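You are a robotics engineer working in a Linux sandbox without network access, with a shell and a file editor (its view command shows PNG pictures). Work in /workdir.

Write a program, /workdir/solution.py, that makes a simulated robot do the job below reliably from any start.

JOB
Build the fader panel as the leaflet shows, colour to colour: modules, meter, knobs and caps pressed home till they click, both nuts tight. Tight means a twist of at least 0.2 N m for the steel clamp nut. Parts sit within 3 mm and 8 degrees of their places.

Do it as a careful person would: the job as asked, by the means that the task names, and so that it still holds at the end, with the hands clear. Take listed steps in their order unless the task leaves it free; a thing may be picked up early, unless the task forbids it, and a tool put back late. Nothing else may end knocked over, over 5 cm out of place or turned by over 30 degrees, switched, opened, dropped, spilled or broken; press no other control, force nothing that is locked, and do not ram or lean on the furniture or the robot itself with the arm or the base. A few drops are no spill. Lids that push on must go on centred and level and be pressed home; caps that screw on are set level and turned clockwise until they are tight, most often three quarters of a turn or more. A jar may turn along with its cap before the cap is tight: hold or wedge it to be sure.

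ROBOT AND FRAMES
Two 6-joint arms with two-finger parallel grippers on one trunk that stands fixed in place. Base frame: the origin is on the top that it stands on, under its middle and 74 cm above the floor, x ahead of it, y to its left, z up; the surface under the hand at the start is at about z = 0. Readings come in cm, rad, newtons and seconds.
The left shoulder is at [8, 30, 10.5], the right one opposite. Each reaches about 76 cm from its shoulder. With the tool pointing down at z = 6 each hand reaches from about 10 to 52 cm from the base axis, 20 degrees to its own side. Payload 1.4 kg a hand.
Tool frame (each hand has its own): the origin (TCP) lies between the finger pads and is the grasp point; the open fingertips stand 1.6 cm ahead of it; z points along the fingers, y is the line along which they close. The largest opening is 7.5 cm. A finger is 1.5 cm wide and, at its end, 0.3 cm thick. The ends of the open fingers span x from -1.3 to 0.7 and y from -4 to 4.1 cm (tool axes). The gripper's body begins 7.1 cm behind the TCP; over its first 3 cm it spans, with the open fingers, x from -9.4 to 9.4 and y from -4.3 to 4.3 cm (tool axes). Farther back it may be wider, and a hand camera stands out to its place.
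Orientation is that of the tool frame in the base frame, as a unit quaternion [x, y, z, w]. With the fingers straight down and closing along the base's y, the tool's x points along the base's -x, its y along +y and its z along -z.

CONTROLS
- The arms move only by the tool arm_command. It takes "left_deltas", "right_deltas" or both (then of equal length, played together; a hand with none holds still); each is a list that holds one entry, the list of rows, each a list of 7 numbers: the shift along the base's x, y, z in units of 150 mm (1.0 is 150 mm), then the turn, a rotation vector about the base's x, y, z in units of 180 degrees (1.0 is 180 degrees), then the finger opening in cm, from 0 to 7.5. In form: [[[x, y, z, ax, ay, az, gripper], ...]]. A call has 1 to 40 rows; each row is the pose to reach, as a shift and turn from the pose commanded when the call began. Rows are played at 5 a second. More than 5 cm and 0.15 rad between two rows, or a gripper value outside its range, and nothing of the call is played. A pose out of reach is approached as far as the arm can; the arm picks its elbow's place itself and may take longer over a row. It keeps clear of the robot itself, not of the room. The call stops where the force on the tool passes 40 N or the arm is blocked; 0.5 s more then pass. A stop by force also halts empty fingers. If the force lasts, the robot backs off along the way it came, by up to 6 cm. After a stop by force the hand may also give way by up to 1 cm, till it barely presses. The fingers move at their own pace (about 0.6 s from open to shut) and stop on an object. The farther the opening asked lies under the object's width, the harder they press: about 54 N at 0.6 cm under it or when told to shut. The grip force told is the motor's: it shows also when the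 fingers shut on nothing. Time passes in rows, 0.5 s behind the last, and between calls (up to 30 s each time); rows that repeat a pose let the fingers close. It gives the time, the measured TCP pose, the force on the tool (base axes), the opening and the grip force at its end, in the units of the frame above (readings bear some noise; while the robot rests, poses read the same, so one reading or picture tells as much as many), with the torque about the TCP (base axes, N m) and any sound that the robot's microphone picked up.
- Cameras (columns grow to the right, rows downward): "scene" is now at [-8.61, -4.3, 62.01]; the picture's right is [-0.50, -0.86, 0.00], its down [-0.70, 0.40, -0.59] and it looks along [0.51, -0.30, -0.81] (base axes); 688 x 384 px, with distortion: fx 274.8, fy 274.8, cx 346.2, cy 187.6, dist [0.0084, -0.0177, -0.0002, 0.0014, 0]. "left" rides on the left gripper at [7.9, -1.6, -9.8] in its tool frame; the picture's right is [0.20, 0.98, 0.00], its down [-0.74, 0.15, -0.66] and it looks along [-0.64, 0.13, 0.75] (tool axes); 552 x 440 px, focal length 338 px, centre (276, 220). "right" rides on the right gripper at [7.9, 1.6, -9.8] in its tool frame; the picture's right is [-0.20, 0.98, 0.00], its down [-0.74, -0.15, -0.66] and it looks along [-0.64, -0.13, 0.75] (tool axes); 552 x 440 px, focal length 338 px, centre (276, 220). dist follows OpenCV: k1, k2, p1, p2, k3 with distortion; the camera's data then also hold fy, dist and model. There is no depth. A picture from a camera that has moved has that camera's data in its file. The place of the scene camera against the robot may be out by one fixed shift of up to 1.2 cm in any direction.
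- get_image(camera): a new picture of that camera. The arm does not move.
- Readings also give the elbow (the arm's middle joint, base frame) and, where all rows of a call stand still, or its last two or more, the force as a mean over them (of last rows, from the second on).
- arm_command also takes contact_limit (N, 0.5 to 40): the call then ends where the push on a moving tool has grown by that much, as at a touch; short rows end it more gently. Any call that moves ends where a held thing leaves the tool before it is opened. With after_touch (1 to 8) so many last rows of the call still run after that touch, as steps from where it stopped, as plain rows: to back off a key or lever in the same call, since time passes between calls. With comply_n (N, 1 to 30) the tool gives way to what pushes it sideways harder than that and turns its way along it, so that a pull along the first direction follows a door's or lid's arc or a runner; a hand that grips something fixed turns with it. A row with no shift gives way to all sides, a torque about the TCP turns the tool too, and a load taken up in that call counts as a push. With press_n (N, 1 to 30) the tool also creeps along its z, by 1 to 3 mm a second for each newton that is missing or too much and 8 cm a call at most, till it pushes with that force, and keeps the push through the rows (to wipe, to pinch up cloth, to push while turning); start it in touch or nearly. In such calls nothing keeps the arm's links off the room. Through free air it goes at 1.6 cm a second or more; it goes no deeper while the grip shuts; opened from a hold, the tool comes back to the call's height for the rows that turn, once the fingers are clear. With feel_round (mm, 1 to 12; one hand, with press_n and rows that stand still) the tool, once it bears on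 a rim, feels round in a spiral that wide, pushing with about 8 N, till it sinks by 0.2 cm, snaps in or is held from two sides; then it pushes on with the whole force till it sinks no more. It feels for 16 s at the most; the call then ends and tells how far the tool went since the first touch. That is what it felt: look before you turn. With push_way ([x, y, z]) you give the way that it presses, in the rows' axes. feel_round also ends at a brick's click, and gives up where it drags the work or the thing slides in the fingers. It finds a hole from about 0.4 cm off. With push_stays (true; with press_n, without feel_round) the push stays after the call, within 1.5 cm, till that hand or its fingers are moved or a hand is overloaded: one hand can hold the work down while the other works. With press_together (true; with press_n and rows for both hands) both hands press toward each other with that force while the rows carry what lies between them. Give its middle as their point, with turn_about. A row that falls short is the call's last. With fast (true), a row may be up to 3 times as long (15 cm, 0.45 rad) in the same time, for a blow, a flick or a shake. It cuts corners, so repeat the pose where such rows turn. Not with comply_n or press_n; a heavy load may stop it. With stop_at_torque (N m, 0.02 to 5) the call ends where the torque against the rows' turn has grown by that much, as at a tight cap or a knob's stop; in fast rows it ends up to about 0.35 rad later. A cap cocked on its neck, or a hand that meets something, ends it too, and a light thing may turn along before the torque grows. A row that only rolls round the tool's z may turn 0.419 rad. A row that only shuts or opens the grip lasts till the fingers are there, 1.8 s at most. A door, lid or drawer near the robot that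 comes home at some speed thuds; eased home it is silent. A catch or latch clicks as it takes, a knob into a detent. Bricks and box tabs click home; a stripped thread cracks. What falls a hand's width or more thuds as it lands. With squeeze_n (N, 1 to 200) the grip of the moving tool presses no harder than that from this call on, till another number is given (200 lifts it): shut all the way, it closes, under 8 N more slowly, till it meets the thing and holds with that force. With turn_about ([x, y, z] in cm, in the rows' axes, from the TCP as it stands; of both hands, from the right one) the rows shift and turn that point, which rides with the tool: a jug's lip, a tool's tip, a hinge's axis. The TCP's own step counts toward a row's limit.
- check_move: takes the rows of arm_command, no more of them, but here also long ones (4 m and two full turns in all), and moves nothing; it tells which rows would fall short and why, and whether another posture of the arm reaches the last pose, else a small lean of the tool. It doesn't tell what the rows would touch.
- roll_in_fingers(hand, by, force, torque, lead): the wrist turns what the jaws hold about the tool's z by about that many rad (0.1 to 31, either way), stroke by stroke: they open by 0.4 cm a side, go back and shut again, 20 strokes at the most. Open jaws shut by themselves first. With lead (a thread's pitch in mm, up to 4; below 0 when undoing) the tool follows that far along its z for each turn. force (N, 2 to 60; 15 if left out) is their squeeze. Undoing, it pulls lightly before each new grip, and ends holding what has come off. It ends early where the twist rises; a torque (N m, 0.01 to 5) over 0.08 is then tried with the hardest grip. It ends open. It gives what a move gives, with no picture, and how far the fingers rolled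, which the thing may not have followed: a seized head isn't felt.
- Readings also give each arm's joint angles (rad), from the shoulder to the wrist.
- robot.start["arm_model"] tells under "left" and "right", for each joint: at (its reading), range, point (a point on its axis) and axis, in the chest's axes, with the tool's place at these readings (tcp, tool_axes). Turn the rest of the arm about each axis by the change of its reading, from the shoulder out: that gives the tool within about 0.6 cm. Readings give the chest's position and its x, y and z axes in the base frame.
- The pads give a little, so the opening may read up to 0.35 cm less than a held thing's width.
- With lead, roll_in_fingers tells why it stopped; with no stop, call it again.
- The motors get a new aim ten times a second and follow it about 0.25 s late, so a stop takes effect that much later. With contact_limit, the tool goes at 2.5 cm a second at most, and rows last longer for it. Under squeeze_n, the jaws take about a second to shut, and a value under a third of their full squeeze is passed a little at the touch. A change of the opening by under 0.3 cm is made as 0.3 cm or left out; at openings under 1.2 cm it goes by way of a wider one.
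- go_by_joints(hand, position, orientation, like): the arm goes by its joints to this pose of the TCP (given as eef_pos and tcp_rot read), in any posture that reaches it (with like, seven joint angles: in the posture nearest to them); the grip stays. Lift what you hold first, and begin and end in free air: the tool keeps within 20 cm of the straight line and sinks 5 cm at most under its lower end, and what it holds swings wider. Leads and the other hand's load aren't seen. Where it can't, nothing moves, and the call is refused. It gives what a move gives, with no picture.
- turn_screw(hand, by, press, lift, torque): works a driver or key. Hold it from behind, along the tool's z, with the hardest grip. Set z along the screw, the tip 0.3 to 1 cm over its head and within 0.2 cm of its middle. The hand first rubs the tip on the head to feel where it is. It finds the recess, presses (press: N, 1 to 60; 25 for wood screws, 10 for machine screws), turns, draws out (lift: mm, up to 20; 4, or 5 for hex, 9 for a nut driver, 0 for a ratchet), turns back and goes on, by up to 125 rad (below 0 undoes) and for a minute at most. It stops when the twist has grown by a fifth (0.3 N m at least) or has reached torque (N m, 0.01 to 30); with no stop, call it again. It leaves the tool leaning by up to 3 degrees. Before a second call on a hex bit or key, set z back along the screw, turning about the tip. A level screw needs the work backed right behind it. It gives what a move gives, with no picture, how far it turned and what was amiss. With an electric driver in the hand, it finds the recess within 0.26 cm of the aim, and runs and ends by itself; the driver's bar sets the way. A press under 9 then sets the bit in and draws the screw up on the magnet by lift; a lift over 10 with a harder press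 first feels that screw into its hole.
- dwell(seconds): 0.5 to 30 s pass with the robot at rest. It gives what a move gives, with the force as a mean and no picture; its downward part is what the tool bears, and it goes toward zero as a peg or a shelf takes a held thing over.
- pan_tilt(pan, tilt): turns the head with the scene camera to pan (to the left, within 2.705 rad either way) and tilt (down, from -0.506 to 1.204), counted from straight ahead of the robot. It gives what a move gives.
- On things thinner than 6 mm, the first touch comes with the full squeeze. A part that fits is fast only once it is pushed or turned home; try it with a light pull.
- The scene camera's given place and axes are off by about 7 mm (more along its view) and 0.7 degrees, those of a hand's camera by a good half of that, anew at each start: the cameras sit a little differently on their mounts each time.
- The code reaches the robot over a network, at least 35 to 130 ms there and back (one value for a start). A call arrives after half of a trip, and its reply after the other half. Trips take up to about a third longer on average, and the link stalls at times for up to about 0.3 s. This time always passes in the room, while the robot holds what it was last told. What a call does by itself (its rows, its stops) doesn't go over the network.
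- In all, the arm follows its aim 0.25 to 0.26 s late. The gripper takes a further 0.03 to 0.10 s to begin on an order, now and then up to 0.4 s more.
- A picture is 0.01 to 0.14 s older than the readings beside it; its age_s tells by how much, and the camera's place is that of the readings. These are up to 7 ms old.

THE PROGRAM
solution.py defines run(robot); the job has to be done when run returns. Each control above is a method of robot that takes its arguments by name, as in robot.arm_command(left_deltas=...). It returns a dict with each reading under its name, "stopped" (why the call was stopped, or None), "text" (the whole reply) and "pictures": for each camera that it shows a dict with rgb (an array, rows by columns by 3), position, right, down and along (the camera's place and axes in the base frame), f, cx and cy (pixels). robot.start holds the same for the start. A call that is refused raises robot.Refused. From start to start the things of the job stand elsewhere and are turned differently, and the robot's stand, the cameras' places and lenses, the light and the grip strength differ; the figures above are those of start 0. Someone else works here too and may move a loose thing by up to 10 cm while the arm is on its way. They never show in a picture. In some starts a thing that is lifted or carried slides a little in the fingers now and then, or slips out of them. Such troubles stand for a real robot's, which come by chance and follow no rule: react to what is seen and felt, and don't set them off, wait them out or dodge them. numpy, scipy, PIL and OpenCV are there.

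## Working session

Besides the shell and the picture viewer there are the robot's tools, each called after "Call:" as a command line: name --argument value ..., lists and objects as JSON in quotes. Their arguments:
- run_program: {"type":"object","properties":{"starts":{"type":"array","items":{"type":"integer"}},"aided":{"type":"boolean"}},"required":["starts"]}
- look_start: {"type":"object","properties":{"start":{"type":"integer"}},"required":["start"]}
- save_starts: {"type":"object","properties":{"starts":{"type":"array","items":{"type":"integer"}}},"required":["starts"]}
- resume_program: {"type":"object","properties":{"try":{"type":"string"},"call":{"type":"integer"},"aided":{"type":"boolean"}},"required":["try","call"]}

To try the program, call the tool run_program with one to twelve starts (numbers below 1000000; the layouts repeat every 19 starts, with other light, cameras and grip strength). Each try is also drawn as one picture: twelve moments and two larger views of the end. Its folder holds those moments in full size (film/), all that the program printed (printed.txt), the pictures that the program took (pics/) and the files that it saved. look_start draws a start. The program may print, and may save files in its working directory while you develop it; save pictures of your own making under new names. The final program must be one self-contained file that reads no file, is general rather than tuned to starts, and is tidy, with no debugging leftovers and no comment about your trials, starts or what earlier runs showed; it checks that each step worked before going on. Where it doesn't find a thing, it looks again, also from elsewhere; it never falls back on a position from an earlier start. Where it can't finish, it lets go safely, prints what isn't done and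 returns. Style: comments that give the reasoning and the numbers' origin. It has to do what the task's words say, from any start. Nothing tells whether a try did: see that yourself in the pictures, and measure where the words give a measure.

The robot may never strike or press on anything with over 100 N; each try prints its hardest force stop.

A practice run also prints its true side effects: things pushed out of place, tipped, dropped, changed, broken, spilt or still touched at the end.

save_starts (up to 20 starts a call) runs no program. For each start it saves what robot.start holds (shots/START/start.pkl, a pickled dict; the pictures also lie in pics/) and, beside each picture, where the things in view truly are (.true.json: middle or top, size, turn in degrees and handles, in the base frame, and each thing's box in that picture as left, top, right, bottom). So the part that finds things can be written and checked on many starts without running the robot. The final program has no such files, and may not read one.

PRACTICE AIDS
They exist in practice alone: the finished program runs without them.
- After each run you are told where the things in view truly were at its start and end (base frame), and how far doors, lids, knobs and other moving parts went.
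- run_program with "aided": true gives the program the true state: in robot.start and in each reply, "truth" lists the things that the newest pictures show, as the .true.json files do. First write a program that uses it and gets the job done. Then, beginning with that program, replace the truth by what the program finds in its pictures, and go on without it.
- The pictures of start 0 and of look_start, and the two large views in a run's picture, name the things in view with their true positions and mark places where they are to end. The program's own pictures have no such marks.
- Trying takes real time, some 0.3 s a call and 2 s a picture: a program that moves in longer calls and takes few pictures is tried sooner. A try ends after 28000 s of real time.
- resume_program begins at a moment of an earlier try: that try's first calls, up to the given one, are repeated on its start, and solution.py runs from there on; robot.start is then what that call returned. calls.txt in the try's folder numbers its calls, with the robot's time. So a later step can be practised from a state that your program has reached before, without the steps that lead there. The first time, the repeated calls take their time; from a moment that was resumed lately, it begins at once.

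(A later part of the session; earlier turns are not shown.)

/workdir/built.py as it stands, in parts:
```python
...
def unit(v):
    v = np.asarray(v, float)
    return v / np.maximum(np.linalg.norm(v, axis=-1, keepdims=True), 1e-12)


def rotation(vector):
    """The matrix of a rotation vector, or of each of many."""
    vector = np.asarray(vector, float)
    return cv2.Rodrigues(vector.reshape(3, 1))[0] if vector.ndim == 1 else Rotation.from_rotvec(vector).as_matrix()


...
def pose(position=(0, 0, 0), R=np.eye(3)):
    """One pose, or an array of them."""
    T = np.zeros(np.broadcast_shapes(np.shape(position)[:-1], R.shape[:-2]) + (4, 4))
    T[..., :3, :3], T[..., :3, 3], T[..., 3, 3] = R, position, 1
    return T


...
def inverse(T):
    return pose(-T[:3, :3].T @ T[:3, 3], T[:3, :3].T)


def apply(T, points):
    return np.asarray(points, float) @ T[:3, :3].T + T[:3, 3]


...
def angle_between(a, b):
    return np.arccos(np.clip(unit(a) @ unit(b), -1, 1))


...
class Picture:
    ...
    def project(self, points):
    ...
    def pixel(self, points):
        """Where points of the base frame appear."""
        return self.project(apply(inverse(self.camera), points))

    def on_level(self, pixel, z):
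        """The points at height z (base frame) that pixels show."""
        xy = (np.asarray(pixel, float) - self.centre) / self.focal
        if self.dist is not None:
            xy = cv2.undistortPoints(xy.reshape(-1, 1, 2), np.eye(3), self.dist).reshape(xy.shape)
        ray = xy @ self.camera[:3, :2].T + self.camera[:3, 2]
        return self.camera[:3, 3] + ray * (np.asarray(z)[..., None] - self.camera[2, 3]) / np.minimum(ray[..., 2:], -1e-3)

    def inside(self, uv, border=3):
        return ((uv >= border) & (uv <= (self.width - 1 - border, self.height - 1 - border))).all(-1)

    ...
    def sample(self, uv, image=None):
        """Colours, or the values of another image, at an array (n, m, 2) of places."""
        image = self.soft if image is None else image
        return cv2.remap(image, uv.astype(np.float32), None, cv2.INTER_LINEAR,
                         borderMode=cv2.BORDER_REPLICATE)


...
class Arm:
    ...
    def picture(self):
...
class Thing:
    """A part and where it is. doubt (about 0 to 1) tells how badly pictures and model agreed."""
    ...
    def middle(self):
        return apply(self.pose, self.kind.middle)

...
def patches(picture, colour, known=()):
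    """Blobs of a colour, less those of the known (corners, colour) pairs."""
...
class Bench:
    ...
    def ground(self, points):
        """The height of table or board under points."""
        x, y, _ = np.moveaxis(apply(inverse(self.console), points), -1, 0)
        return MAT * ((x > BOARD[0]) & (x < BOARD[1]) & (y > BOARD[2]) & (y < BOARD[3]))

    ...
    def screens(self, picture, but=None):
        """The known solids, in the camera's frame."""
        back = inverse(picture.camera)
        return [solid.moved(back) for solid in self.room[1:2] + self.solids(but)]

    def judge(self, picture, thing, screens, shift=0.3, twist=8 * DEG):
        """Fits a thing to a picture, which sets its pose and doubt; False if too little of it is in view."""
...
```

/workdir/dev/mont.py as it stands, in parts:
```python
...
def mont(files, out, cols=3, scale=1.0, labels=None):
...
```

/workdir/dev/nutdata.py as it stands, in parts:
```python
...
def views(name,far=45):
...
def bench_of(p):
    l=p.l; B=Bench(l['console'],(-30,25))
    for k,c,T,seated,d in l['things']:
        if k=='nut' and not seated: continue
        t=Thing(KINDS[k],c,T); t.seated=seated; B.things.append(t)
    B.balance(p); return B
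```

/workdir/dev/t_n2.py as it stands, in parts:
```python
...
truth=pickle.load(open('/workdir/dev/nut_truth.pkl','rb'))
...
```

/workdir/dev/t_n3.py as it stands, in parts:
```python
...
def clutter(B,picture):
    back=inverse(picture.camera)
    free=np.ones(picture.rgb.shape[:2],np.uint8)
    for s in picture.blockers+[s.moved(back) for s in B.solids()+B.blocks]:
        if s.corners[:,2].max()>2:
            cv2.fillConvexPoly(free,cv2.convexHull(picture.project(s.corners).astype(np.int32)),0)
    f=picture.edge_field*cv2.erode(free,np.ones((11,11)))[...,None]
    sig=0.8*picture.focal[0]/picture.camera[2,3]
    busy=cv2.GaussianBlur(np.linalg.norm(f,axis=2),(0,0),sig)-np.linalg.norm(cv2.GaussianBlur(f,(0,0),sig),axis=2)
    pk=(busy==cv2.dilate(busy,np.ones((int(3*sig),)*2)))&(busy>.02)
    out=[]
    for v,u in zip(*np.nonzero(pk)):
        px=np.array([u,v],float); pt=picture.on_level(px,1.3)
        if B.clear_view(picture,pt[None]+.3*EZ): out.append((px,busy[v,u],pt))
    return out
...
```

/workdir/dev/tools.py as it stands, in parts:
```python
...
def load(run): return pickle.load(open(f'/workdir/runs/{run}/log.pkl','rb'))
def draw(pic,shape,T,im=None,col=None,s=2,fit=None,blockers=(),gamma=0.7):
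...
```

View /workdir/view/a.png

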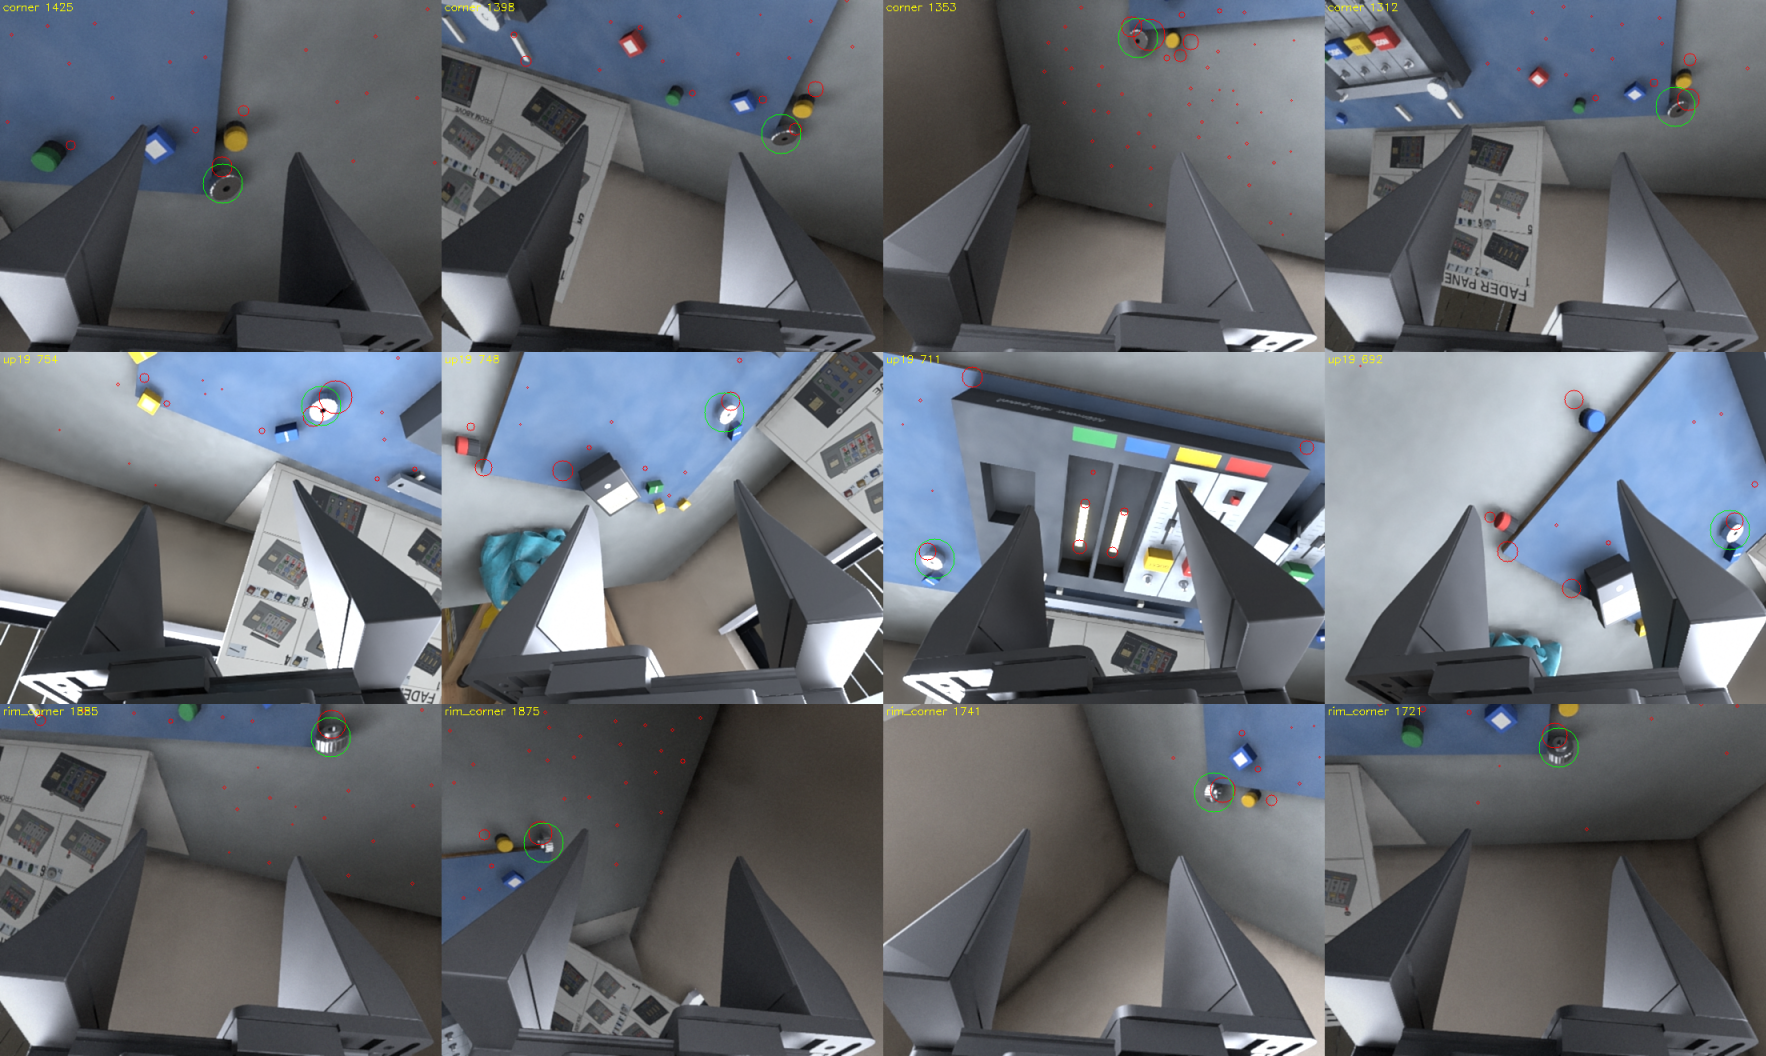

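```bash
cd /workdir; cat > dev/t_n4.py <<'EOF'
from t_n2 import *
N=500; k=np.arange(N); TILT=np.arccos(1-2*k/(N-1)); LEANS=Rotation.from_euler('ZY',np.c_[2.39996*k,TILT]).as_matrix()
LIFT=LEANS[:,2]@NUT.middle-(LEANS[:,2]@NUT.corners.T).min(1)
def traces(picture,shape,poses):
    some = np.flatnonzero(shape.face1.any(axis=1))
    T = inverse(picture.camera) @ poses
    R = T[:, :3, :3].transpose(0, 2, 1)
    point = shape.point[some] @ R + T[:, None, :3, 3]
    sight = unit(point)
    first, second, side = (-(vector[some] @ R * sight).sum(2) for vector in (shape.face1, shape.face2, shape.side))
    seen = np.clip(np.maximum(first, second) / 0.4, 0, 1) * (side >= 0)
    uv = picture.project(point)
    u, v = np.moveaxis(unit(picture.project(point + 0.01 * shape.along[some] @ R) - uv), 2, 0)
    return uv.astype(np.float32), np.dstack([v*v-u*u,-2*u*v]).astype(np.float32), (seen*picture.inside(uv)*shape.weight[some]).astype(np.float32)
def table(p,pixel,level,reach,shape=None):
    mids=p.on_level(pixel,level+LIFT); uv,way,w=traces(p,shape or ALL,pose(mids-LEANS@NUT.middle,LEANS)); ww=(way*w[...,None]).reshape(N,-1)
    scale=p.focal[0]/np.linalg.norm(mids[0]-p.camera[:3,3]); sh=np.zeros((N,2),np.float32)
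    for step,n in ((.13,int(reach/.13)),(.045,1)):
        grid=np.array([g for g in itertools.product(range(-n,n+1),repeat=2) if np.hypot(*g)<n+.5],np.float32)*step*scale
        sc=np.array([np.einsum('ij,ij->i',p.sample(uv+(sh+g)[:,None],p.edge_field).reshape(N,-1),ww) for g in grid])
        sh=sh+grid[sc.argmax(0)].astype(np.float32)
    return sc.max(0),w.sum(1),pixel+sh
if __name__=='__main__':
  D={}; rnd=np.random.default_rng(0)
  for name,T in truth.items():
    mid=apply(T,NUT.middle); level=MAT if name in('rim_board','up19','up35') else 0; D[name]=[]
    V=[p for p in views(name) if p.d<30]; V=[V[i] for i in rnd.permutation(len(V))[:12]]
    for p in V:
        t=time.time(); s,w,px=table(p,p.pixel(mid+rnd.normal(size=3)*.2),level,.9)
        D[name].append(dict(n=p.n,d=p.d,s=s,w=w,mid=p.on_level(px,level+LIFT),cam=p.camera[:3,3]))
    print(name,len(V),round(time.time()-t,2))
  pickle.dump(D,open('/tmp/nt.pkl','wb'))
EOF
python dev/t_n4.py; cat > dev/t_n5.py <<'EOF'
from t_n4 import *
D=pickle.load(open('/tmp/nt.pkl','rb'))
for base_ in (.2,.3,.4):
 print('base',base_)
 for name,V in D.items():
    T=truth[name]; mid=apply(T,NUT.middle); out=[]
    for m in (1,2,3):
        E=[];P=[];S=[]
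        for c in itertools.combinations(V,m):
            if m>1 and max(angle_between(a['cam']-mid,b['cam']-mid) for a,b in itertools.combinations(c,2))<.7: continue
            sc=sum((v['s']-base_*v['w'])*(20/v['d']) for v in c); i=np.argmax(sc)
            E.append(np.degrees(angle_between(LEANS[i,:,2],T[:3,2]))); v=min(c,key=lambda v:v['d']); P.append(np.linalg.norm(v['mid'][i]-mid)); S.append(v['s'][i]/v['w'][i])
        if E: out.append(f'{m}: n{len(E):3d} err med {np.median(E):3.0f} >15:{np.mean(np.array(E)>15):.2f} >90:{np.mean(np.array(E)>90):.2f} pos {np.median(P):.2f} q {np.min(S):.2f}-{np.median(S):.2f}')
    print(f'{name:10s}',' | '.join(out))
EOF
python dev/t_n5.py
```

```text
rim_board 12 0.13
corner 10 0.13
rim_corner 12 0.13
lean23 3 0.13
lean48 9 0.13
over 6 0.12
up19 7 0.13
up35 3 0.13
base 0.2
rim_board  1: n 12 err med   3 >15:0.25 >90:0.25 pos 0.14 q 0.31-0.41 | 2: n  3 err med   3 >15:0.00 >90:0.00 pos 0.14 q 0.40-0.41 | 3: n 27 err med   3 >15:0.00 >90:0.00 pos 0.11 q 0.37-0.41
corner     1: n 10 err med   8 >15:0.00 >90:0.00 pos 0.10 q 0.30-0.46 | 2: n 26 err med   2 >15:0.00 >90:0.00 pos 0.12 q 0.45-0.48 | 3: n107 err med   2 >15:0.00 >90:0.00 pos 0.13 q 0.42-0.48
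rim_corner 1: n 12 err med   3 >15:0.33 >90:0.33 pos 0.19 q 0.26-0.36 | 2: n 32 err med   3 >15:0.28 >90:0.28 pos 0.20 q 0.26-0.43 | 3: n176 err med   3 >15:0.18 >90:0.18 pos 0.20 q 0.23-0.43
lean23     1: n  3 err med   6 >15:0.00 >90:0.00 pos 0.12 q 0.41-0.48 | 2: n  1 err med   6 >15:0.00 >90:0.00 pos 0.14 q 0.48-0.48 | 3: n  1 err med   3 >15:0.00 >90:0.00 pos 0.12 q 0.48-0.48
lean48     1: n  9 err med   1 >15:0.22 >90:0.22 pos 0.11 q 0.41-0.49 | 2: n 13 err med   1 >15:0.08 >90:0.08 pos 0.08 q 0.45-0.55 | 3: n 49 err med   1 >15:0.06 >90:0.06 pos 0.08 q 0.49-0.55
over       1: n  6 err med   0 >15:0.00 >90:0.00 pos 0.20 q 0.42-0.46
up19       1: n  7 err med  13 >15:0.43 >90:0.00 pos 0.24 q 0.40-0.58 | 2: n  4 err med   5 >15:0.25 >90:0.00 pos 0.14 q 0.39-0.55 | 3: n 14 err med  10 >15:0.36 >90:0.00 pos 0.19 q 0.40-0.58
up35       1: n  3 err med   0 >15:0.00 >90:0.00 pos 0.12 q 0.46-0.56 | 2: n  1 err med   0 >15:0.00 >90:0.00 pos 0.05 q 0.49-0.49 | 3: n  1 err med   0 >15:0.00 >90:0.00 pos 0.05 q 0.49-0.49
base 0.3
rim_board  1: n 12 err med  93 >15:0.50 >90:0.50 pos 0.33 q 0.31-0.45 | 2: n  3 err med   3 >15:0.00 >90:0.00 pos 0.14 q 0.40-0.41 | 3: n 27 err med   3 >15:0.00 >90:0.00 pos 0.11 q 0.37-0.41
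corner     1: n 10 err med  11 >15:0.20 >90:0.10 pos 0.10 q 0.32-0.46 | 2: n 26 err med   2 >15:0.00 >90:0.00 pos 0.12 q 0.45-0.48 | 3: n107 err med   2 >15:0.00 >90:0.00 pos 0.13 q 0.42-0.48
rim_corner 1: n 12 err med  15 >15:0.50 >90:0.42 pos 0.27 q 0.26-0.36 | 2: n 32 err med   3 >15:0.38 >90:0.38 pos 0.20 q 0.29-0.43 | 3: n176 err med   3 >15:0.39 >90:0.39 pos 0.20 q 0.23-0.43
lean23     1: n  3 err med   6 >15:0.00 >90:0.00 pos 0.12 q 0.41-0.48 | 2: n  1 err med   6 >15:0.00 >90:0.00 pos 0.14 q 0.48-0.48 | 3: n  1 err med   3 >15:0.00 >90:0.00 pos 0.12 q 0.48-0.48
lean48     1: n  9 err med   1 >15:0.11 >90:0.11 pos 0.08 q 0.45-0.50 | 2: n 13 err med   1 >15:0.08 >90:0.08 pos 0.08 q 0.45-0.55 | 3: n 49 err med   1 >15:0.02 >90:0.02 pos 0.08 q 0.49-0.55
over       1: n  6 err med   3 >15:0.00 >90:0.00 pos 0.20 q 0.42-0.46
up19       1: n  7 err med  26 >15:0.71 >90:0.00 pos 0.37 q 0.47-0.62 | 2: n  4 err med   8 >15:0.25 >90:0.00 pos 0.16 q 0.39-0.58 | 3: n 14 err med  15 >15:0.64 >90:0.00 pos 0.21 q 0.39-0.58
up35       1: n  3 err med  14 >15:0.33 >90:0.00 pos 0.21 q 0.46-0.61 | 2: n  1 err med   0 >15:0.00 >90:0.00 pos 0.05 q 0.49-0.49 | 3: n  1 err med   0 >15:0.00 >90:0.00 pos 0.05 q 0.49-0.49
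base 0.4
rim_board  1: n 12 err med 171 >15:0.58 >90:0.58 pos 0.38 q 0.31-0.45 | 2: n  3 err med   3 >15:0.00 >90:0.00 pos 0.14 q 0.40-0.41 | 3: n 27 err med   3 >15:0.00 >90:0.00 pos 0.11 q 0.37-0.41
corner     1: n 10 err med  14 >15:0.50 >90:0.10 pos 0.13 q 0.32-0.48 | 2: n 26 err med   2 >15:0.04 >90:0.00 pos 0.12 q 0.45-0.50 | 3: n107 err med   2 >15:0.01 >90:0.00 pos 0.13 q 0.42-0.48
rim_corner 1: n 12 err med  67 >15:0.67 >90:0.50 pos 0.44 q 0.26-0.36 | 2: n 32 err med  60 >15:0.50 >90:0.50 pos 0.27 q 0.27-0.43 | 3: n176 err med 117 >15:0.51 >90:0.51 pos 0.35 q 0.25-0.43
lean23     1: n  3 err med   6 >15:0.00 >90:0.00 pos 0.14 q 0.41-0.48 | 2: n  1 err med   6 >15:0.00 >90:0.00 pos 0.14 q 0.48-0.48 | 3: n  1 err med   3 >15:0.00 >90:0.00 pos 0.12 q 0.48-0.48
lean48     1: n  9 err med   1 >15:0.11 >90:0.11 pos 0.08 q 0.45-0.50 | 2: n 13 err med   1 >15:0.08 >90:0.08 pos 0.08 q 0.45-0.55 | 3: n 49 err med   1 >15:0.02 >90:0.02 pos 0.08 q 0.49-0.55
over       1: n  6 err med   3 >15:0.00 >90:0.00 pos 0.20 q 0.42-0.46
up19       1: n  7 err med  26 >15:0.71 >90:0.00 pos 0.37 q 0.48-0.62 | 2: n  4 err med   8 >15:0.25 >90:0.00 pos 0.16 q 0.39-0.58 | 3: n 14 err med  15 >15:0.64 >90:0.00 pos 0.21 q 0.37-0.58
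up35       1: n  3 err med  14 >15:0.33 >90:0.00 pos 0.21 q 0.46-0.61 | 2: n  1 err med   0 >15:0.00 >90:0.00 pos 0.05 q 0.49-0.49 | 3: n  1 err med   0 >15:0.00 >90:0.00 pos 0.05 q 0.49-0.49
```

```bash
cd /workdir; cat > dev/t_n5.py <<'EOF'
from t_n4 import *
D=pickle.load(open('/tmp/nt.pkl','rb'))
for base_ in (0,.1,.15,.2):
 print('base',base_); ALLE=[]
 for name,V in D.items():
    T=truth[name]; mid=apply(T,NUT.middle); out=[]
    for m in (1,2,3):
        E=[];P=[];S=[]
        for c in itertools.combinations(V,m):
            if m>1 and max(angle_between(a['cam']-mid,b['cam']-mid) for a,b in itertools.combinations(c,2))<.7: continue
            sc=sum((v['s']-base_*v['w'])*(20/v['d']) for v in c); i=np.argmax(sc)
            E.append(np.degrees(angle_between(LEANS[i,:,2],T[:3,2]))); v=min(c,key=lambda v:v['d']); P.append(np.linalg.norm(v['mid'][i]-mid)); S.append(v['s'][i]-base_*v['w'][i])
            ALLE.append((m,E[-1],sc[i]-sc[LEANS[:,:,2]@LEANS[i,:,2]<.7].max()))
        if E: out.append(f'{m}: n{len(E):3d} med {np.median(E):3.0f} >15:{np.mean(np.array(E)>15):.2f} >90:{np.mean(np.array(E)>90):.2f} pos {np.median(P):.2f} s {np.min(S):.1f}-{np.median(S):.1f}')
    print(f'{name:10s}',' | '.join(out))
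 A=np.array(ALLE)
 for m in (1,2,3):
   a=A[A[:,0]==m]; print(m,'margins wrong',np.sort(a[a[:,1]>40,2])[-6:].round(1),'right pct',np.percentile(a[a[:,1]<40,2],(10,25,50,75)).round(1))
EOF
python dev/t_n5.py; cat > dev/t_n6.py <<'EOF'
from t_n4 import *
from t_n3 import clutter
ims=[];lab=[];R=[]
for run in ('042_start19','042_start35','042_start21','042_start43','042_start27'):
    L=LK(run); ns=[n for n in sorted(L) if not L[n]['load']]; ns=ns[25::max(1,len(ns)//30)]
    for n in ns:
        l=L[n]; p=picture(run,n,l); p.l=l; B=bench_of(p)
        nuts=[apply(T,NUT.middle) for k,c,T,s,d in l['things'] if k=='nut']
        for px,m,pt in clutter(B,p):
            d=np.linalg.norm(pt-p.camera[:3,3])
            if m<.15 or d>30: continue
            s,w,q=table(p,px,B.ground(pt),1.5); sc=s-.1*w; i=np.argmax(sc)
            R.append((sc[i],m,d,p,q[i]))
R.sort(key=lambda r:-r[0])
for sc,m,d,p,q in R[:70]:
    h=int(338/d*2.5); im=cv2.copyMakeBorder(p.rgb[...,::-1],h,h,h,h,0); u,v=q.astype(int).clip(0,(551,439)); ims.append(cv2.resize(im[v:v+2*h,u:u+2*h],(140,140))); lab.append(f'{sc:.1f} {m:.2f} {d:.0f}')
print(len(R)); mont(ims,'/workdir/view/a.png',10,1,lab)
EOF
sed -i 's/sig=0.8\*/sig=1.0*/' dev/t_n3.py; python dev/t_n6.py
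```

```text
base 0
rim_board  1: n 12 med   3 >15:0.00 >90:0.00 pos 0.14 s 9.7-11.4 | 2: n  3 med   3 >15:0.00 >90:0.00 pos 0.14 s 16.2-16.5 | 3: n 27 med   3 >15:0.00 >90:0.00 pos 0.11 s 10.8-16.2
corner     1: n 10 med   5 >15:0.10 >90:0.10 pos 0.13 s 11.4-14.1 | 2: n 26 med   2 >15:0.08 >90:0.08 pos 0.12 s 12.6-15.3 | 3: n107 med   2 >15:0.00 >90:0.00 pos 0.13 s 12.6-14.2
rim_corner 1: n 12 med   3 >15:0.25 >90:0.08 pos 0.17 s 8.7-10.6 | 2: n 32 med   3 >15:0.16 >90:0.00 pos 0.20 s 7.8-9.4 | 3: n176 med   3 >15:0.14 >90:0.00 pos 0.20 s 7.8-8.9
lean23     1: n  3 med   6 >15:0.33 >90:0.33 pos 0.14 s 13.8-14.6 | 2: n  1 med   6 >15:0.00 >90:0.00 pos 0.14 s 16.4-16.4 | 3: n  1 med   6 >15:0.00 >90:0.00 pos 0.25 s 13.7-13.7
lean48     1: n  9 med   9 >15:0.11 >90:0.11 pos 0.36 s 10.8-12.1 | 2: n 13 med   1 >15:0.31 >90:0.31 pos 0.11 s 9.4-11.3 | 3: n 49 med   1 >15:0.14 >90:0.14 pos 0.08 s 9.2-11.1
over       1: n  6 med   0 >15:0.00 >90:0.00 pos 0.20 s 16.9-18.2
up19       1: n  7 med  18 >15:0.57 >90:0.14 pos 0.25 s 13.8-15.8 | 2: n  4 med   3 >15:0.25 >90:0.00 pos 0.15 s 13.0-16.2 | 3: n 14 med   5 >15:0.21 >90:0.00 pos 0.19 s 12.9-16.3
up35       1: n  3 med   0 >15:0.00 >90:0.00 pos 0.05 s 14.4-15.5 | 2: n  1 med   0 >15:0.00 >90:0.00 pos 0.05 s 14.4-14.4 | 3: n  1 med   0 >15:0.00 >90:0.00 pos 0.05 s 14.4-14.4
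1 margins wrong [0.2 0.2 0.2 0.3 0.4 0.8] right pct [0.4 0.7 1.4 2.1]
2 margins wrong [0.  0.1 0.2 0.3 0.3 1.4] right pct [1.  1.8 2.4 3.1]
3 margins wrong [0.2 0.3 0.3 1.2 1.3 1.5] right pct [1.6 2.5 3.6 4.8]
base 0.1
rim_board  1: n 12 med   3 >15:0.00 >90:0.00 pos 0.13 s 6.6-8.3 | 2: n  3 med   3 >15:0.00 >90:0.00 pos 0.14 s 12.2-12.5 | 3: n 27 med   3 >15:0.00 >90:0.00 pos 0.11 s 7.9-12.2
corner     1: n 10 med   5 >15:0.10 >90:0.10 pos 0.13 s 7.4-10.8 | 2: n 26 med   2 >15:0.00 >90:0.00 pos 0.12 s 9.9-12.8 | 3: n107 med   2 >15:0.00 >90:0.00 pos 0.13 s 9.9-11.3
rim_corner 1: n 12 med   5 >15:0.33 >90:0.17 pos 0.20 s 5.7-7.3 | 2: n 32 med   3 >15:0.03 >90:0.03 pos 0.20 s 4.3-6.5 | 3: n176 med   3 >15:0.02 >90:0.01 pos 0.20 s 4.4-6.6
lean23     1: n  3 med   6 >15:0.00 >90:0.00 pos 0.12 s 10.3-11.5 | 2: n  1 med   6 >15:0.00 >90:0.00 pos 0.14 s 13.0-13.0 | 3: n  1 med   3 >15:0.00 >90:0.00 pos 0.12 s 11.5-11.5
lean48     1: n  9 med   9 >15:0.22 >90:0.22 pos 0.34 s 8.0-9.2 | 2: n 13 med   1 >15:0.15 >90:0.15 pos 0.08 s 7.4-9.2 | 3: n 49 med   1 >15:0.08 >90:0.08 pos 0.08 s 7.4-9.2
over       1: n  6 med   0 >15:0.00 >90:0.00 pos 0.20 s 13.0-14.3
up19       1: n  7 med  10 >15:0.43 >90:0.00 pos 0.20 s 9.8-13.2 | 2: n  4 med   3 >15:0.25 >90:0.00 pos 0.15 s 9.7-13.3 | 3: n 14 med   5 >15:0.36 >90:0.00 pos 0.20 s 9.6-13.3
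up35       1: n  3 med   0 >15:0.00 >90:0.00 pos 0.12 s 11.7-12.1 | 2: n  1 med   0 >15:0.00 >90:0.00 pos 0.05 s 11.5-11.5 | 3: n  1 med   0 >15:0.00 >90:0.00 pos 0.05 s 11.5-11.5
1 margins wrong [0.1 0.3 0.4 0.5 0.7 1.1] right pct [0.5 0.7 1.2 2.1]
2 margins wrong [0.1 0.1 1.1] right pct [0.7 1.2 2.9 4. ]
3 margins wrong [0.  0.2 0.8 0.8 1.1] right pct [1.2 2.4 3.8 5.5]
base 0.15
rim_board  1: n 12 med   3 >15:0.08 >90:0.08 pos 0.14 s 5.0-6.9 | 2: n  3 med   3 >15:0.00 >90:0.00 pos 0.14 s 10.2-10.5 | 3: n 27 med   3 >15:0.00 >90:0.00 pos 0.11 s 6.4-10.2
corner     1: n 10 med   5 >15:0.10 >90:0.10 pos 0.13 s 5.4-9.2 | 2: n 26 med   2 >15:0.00 >90:0.00 pos 0.12 s 8.5-11.3 | 3: n107 med   2 >15:0.00 >90:0.00 pos 0.13 s 8.5-9.8
rim_corner 1: n 12 med   7 >15:0.42 >90:0.25 pos 0.22 s 4.2-5.7 | 2: n 32 med   3 >15:0.12 >90:0.12 pos 0.20 s 2.6-5.5 | 3: n176 med   3 >15:0.08 >90:0.08 pos 0.20 s 2.6-5.5
lean23     1: n  3 med   6 >15:0.00 >90:0.00 pos 0.12 s 8.7-10.0 | 2: n  1 med   6 >15:0.00 >90:0.00 pos 0.14 s 11.3-11.3 | 3: n  1 med   3 >15:0.00 >90:0.00 pos 0.12 s 10.0-10.0
lean48     1: n  9 med   9 >15:0.11 >90:0.11 pos 0.27 s 6.7-7.8 | 2: n 13 med   1 >15:0.08 >90:0.08 pos 0.08 s 6.4-8.2 | 3: n 49 med   1 >15:0.06 >90:0.06 pos 0.08 s 6.4-8.3
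over       1: n  6 med   0 >15:0.00 >90:0.00 pos 0.20 s 11.0-12.3
up19       1: n  7 med  13 >15:0.43 >90:0.00 pos 0.24 s 8.1-12.0 | 2: n  4 med   5 >15:0.25 >90:0.00 pos 0.14 s 8.1-11.9 | 3: n 14 med   8 >15:0.36 >90:0.00 pos 0.19 s 8.0-11.9
up35       1: n  3 med   0 >15:0.00 >90:0.00 pos 0.12 s 10.4-10.4 | 2: n  1 med   0 >15:0.00 >90:0.00 pos 0.05 s 10.0-10.0 | 3: n  1 med   0 >15:0.00 >90:0.00 pos 0.05 s 10.0-10.0
1 margins wrong [0.  0.2 0.3 0.8 1.  1.4] right pct [0.3 0.7 1.2 2.2]
2 margins wrong [0.1 0.2 0.4 0.7 0.9] right pct [0.5 1.5 2.6 4.3]
3 margins wrong [0.7 0.7 0.7 0.9 0.9 1.2] right pct [1.1 2.3 3.9 6.1]
base 0.2
rim_board  1: n 12 med   3 >15:0.25 >90:0.25 pos 0.14 s 3.7-5.5 | 2: n  3 med   3 >15:0.00 >90:0.00 pos 0.14 s 8.2-8.5 | 3: n 27 med   3 >15:0.00 >90:0.00 pos 0.11 s 5.0-8.2
corner     1: n 10 med   8 >15:0.00 >90:0.00 pos 0.10 s 3.4-7.5 | 2: n 26 med   2 >15:0.00 >90:0.00 pos 0.12 s 7.1-9.6 | 3: n107 med   2 >15:0.00 >90:0.00 pos 0.13 s 7.1-8.3
rim_corner 1: n 12 med   3 >15:0.33 >90:0.33 pos 0.19 s 2.4-4.3 | 2: n 32 med   3 >15:0.28 >90:0.28 pos 0.20 s 2.4-4.5 | 3: n176 med   3 >15:0.18 >90:0.18 pos 0.20 s 0.9-4.5
lean23     1: n  3 med   6 >15:0.00 >90:0.00 pos 0.12 s 7.0-8.5 | 2: n  1 med   6 >15:0.00 >90:0.00 pos 0.14 s 9.6-9.6 | 3: n  1 med   3 >15:0.00 >90:0.00 pos 0.12 s 8.5-8.5
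lean48     1: n  9 med   1 >15:0.22 >90:0.22 pos 0.11 s 5.5-6.8 | 2: n 13 med   1 >15:0.08 >90:0.08 pos 0.08 s 5.5-6.9 | 3: n 49 med   1 >15:0.06 >90:0.06 pos 0.08 s 5.5-7.4
over       1: n  6 med   0 >15:0.00 >90:0.00 pos 0.20 s 9.0-10.4
up19       1: n  7 med  13 >15:0.43 >90:0.00 pos 0.24 s 6.5-10.6 | 2: n  4 med   5 >15:0.25 >90:0.00 pos 0.14 s 6.4-10.4 | 3: n 14 med  10 >15:0.36 >90:0.00 pos 0.19 s 6.4-10.6
up35       1: n  3 med   0 >15:0.00 >90:0.00 pos 0.12 s 8.8-9.2 | 2: n  1 med   0 >15:0.00 >90:0.00 pos 0.05 s 8.6-8.6 | 3: n  1 med   0 >15:0.00 >90:0.00 pos 0.05 s 8.6-8.6
1 margins wrong [0.2 0.5 0.6 0.7 0.9 1.4] right pct [0.4 0.8 1.2 2.5]
2 margins wrong [0.5 0.6 0.7 0.8 1.1 1.4] right pct [0.7 1.8 3.3 4.9]
3 margins wrong [1.2 1.4 1.7 1.8 1.8 2.3] right pct [1.1 2.3 4.3 6.6]
89
```

View /workdir/view/a.png

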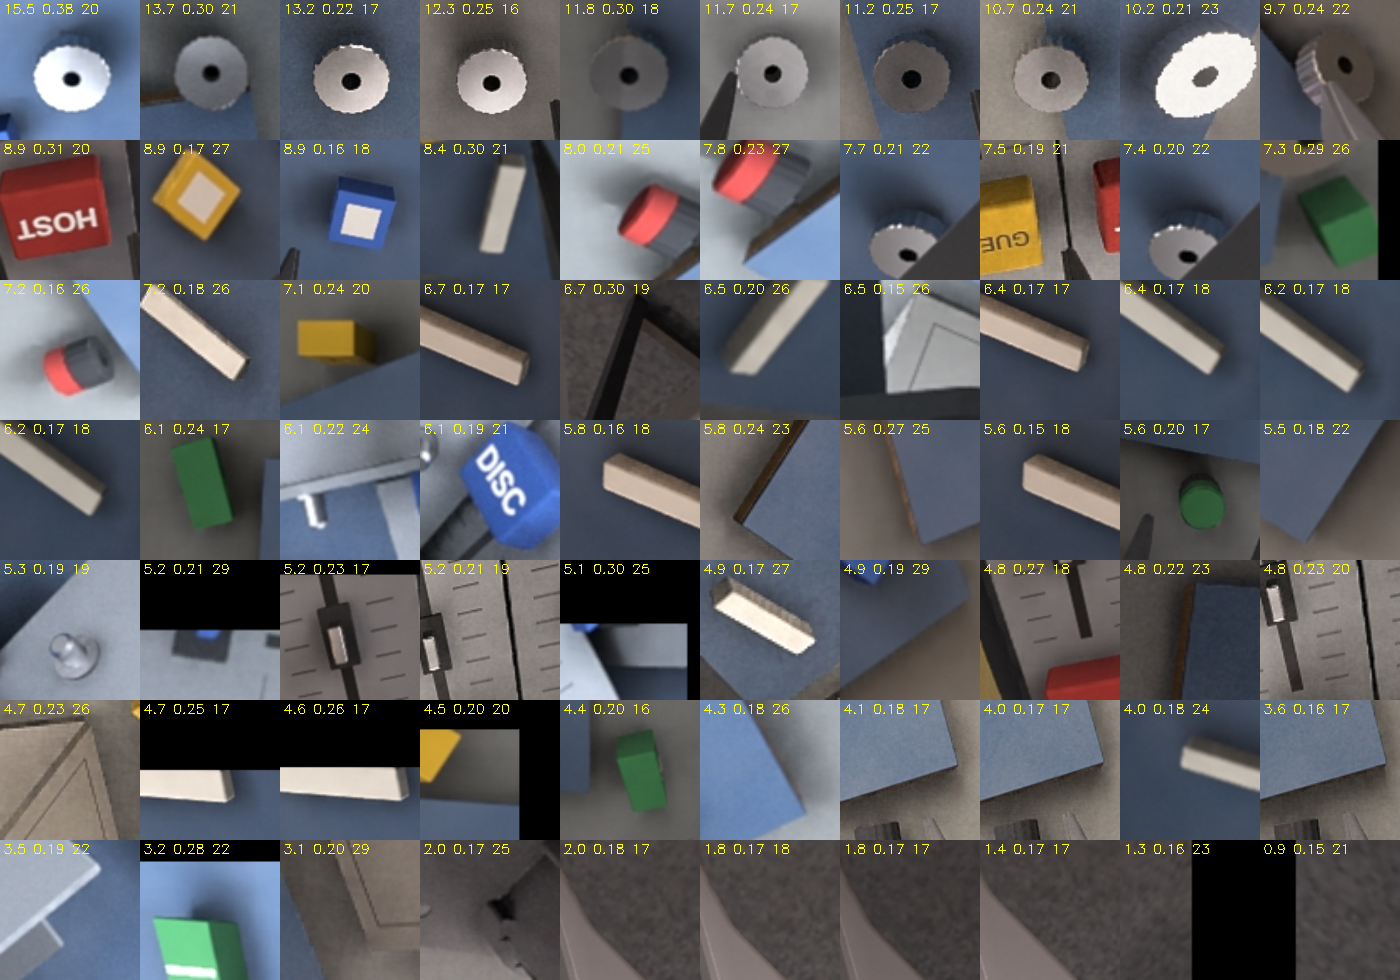

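```bash
cd /workdir; cat > dev/t_big.py <<'EOF'
from t_n4 import *
def agree2(p,shape,poses,field):
    some = np.flatnonzero(shape.face1.any(axis=1))
    some = some[np.unique(np.linspace(0, len(some) - 1, 150).astype(int))]
    T = inverse(p.camera) @ poses
    R = T[:, :3, :3].transpose(0, 2, 1)
    point = shape.point[some] @ R + T[:, None, :3, 3]
    sight = unit(point)
    first, second = (-(vector[some] @ R * sight).sum(2) for vector in (shape.face1, shape.face2))
    seen = np.clip(np.maximum(first, second) / 0.4, 0, 1)
    uv = p.project(point)
    u, v = np.moveaxis(unit(p.project(point + 0.01 * shape.along[some] @ R) - uv), 2, 0)
    cos, sin = np.moveaxis(p.sample(uv, field), 2, 0)
    return (seen*p.inside(uv)*shape.weight[some]*(cos*(v*v-u*u)-sin*2*u*v-BASE)).sum(1)
BASE=.1
def tumbled(p,pixel,kind,colour,seed=0,n=5000):
    random=np.random.default_rng(seed)
    R=Rotation.from_euler('ZYX',random.uniform((-np.pi,-.45,-1.7),(np.pi,.45,1.7),(n,3))).as_matrix()
    marks=p.on_level(pixel,R[:,2]@kind.mark-(R[:,2]@kind.corners.T).min(1)+random.uniform(0,DECK+.5,n))
    lever=np.linalg.norm(np.cross((kind.corners-kind.mark)[:,None],np.eye(3)),axis=2).max(0)
    sight=marks.mean(0)-p.camera[:3,3]
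    for blur in np.geomspace(8,.6,9):
        field=cv2.GaussianBlur(p.edge_field,(0,0),blur)*np.sqrt(1+blur/2)
        poses=pose(marks-R@kind.mark,R); sc=agree2(p,kind.shapes[colour],poses,field)
        sc-=np.maximum(np.linalg.norm(p.pixel(marks)-pixel,axis=1)*np.linalg.norm(sight)/p.focal[0]-.7,0)*10
        keep=np.repeat(np.argsort(-sc)[:int(10+5*blur)],20); j=random.normal(size=(len(keep),7))*blur*np.linalg.norm(sight)/p.focal[0]; j[::20]=0
        R=R[keep]@rotation(j[:,:3]/lever); marks=marks[keep]+.5*j[:,3:6]+j[:,6:]*sight/lever.max()
    return poses[keep[0]],sc.max()
if __name__=='__main__':
    run='042_start19'; L=LK(run); ims=[];lab=[]
    for n in [n for n in sorted(L) if 191<n<800]:
        l=L[n]; p=picture(run,n,l); p.l=l; d=np.linalg.norm(p.camera[:3,3]-(34,-2,4))
        if d>32: continue
        B=bench_of(p)
        for c,area,_ in patches(p,'blue',B.frame.paint):
            if np.linalg.norm(p.on_level(c,4.5)[:2]-(34.5,-2))>3.5 or area*(d/338)**2<1.2: continue
            t=time.time(); out=[]
            for seed in range(3):
                T,sc=tumbled(p,c,MODULE,'blue',seed); th=Thing(MODULE,'blue',T,flat=False); ok=B.judge(p,th,B.screens(p),.2,2*DEG)
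                out.append((th.doubt if ok else 9,sc,th))
            dbt,sc,th=min(out,key=lambda o:o[0])
            print(n,round(d),[(round(float(a),2),round(float(b),1)) for a,b,_ in out],th.middle.round(1),Rotation.from_matrix(th.pose[:3,:3]).as_euler('ZYX',degrees=True).round(),round(time.time()-t,1))
            ims.append(draw(p,th.shape,inverse(p.camera)@th.pose,s=1)); lab.append(n)
        if len(ims)>=12: break
    mont(ims,'/workdir/view/a.png',4,.8,lab)
EOF
python dev/t_big.py
```

```text
198 28 [(0.82, 7.1), (0.85, 7.2), (0.9, 7.2)] [36.8 -3.6  3.3] [157. -42. 111.] 1.0
201 26 [(0.54, 8.2), (0.48, 8.2), (0.57, 8.0)] [33.1 -1.9  4.5] [ -3.  -6. -66.] 0.9
213 18 [(0.44, 13.0), (0.43, 13.2), (0.45, 10.9)] [33.3 -1.9  4.3] [ -3.  -6. -66.] 1.0
216 18 [(0.37, 13.1), (0.37, 13.2), (0.37, 13.2)] [33.3 -1.9  4.4] [ -3.  -6. -66.] 1.0
228 22 [(0.47, 13.0), (0.47, 13.1), (0.46, 13.1)] [33.1 -1.9  4.3] [ -3.  -6. -65.] 0.9
237 29 [(1.0, 10.5), (0.95, 10.2), (0.92, 10.4)] [35.4 -2.5  5.1] [179. -27.  83.] 0.9
275 28 [(0.87, 8.5), (0.98, 8.8), (1.05, 8.7)] [34.1 -2.5  6.3] [  -9.   22. -104.] 0.9
284 27 [(0.92, 3.9), (0.87, 3.8), (0.95, 3.9)] [38.7 -0.5  4.1] [150.  -5. -80.] 0.8
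296 17 [(1.07, 6.5), (0.98, 7.3), (1.06, 6.3)] [35.2 -2.6  6.9] [174.  -6.  99.] 0.9
316 19 [(0.36, 8.6), (0.33, 8.5), (0.33, 8.4)] [33.2 -1.9  4.4] [ -3.  -7. -66.] 0.9
319 22 [(0.9, 7.7), (0.91, 8.5), (0.95, 8.4)] [36.3 -0.8  3.5] [-158.  -26.   50.] 0.9
322 17 [(0.46, 8.1), (0.57, 8.0), (0.44, 8.0)] [33.2 -1.9  4.4] [ -3.  -7. -66.] 0.9
```

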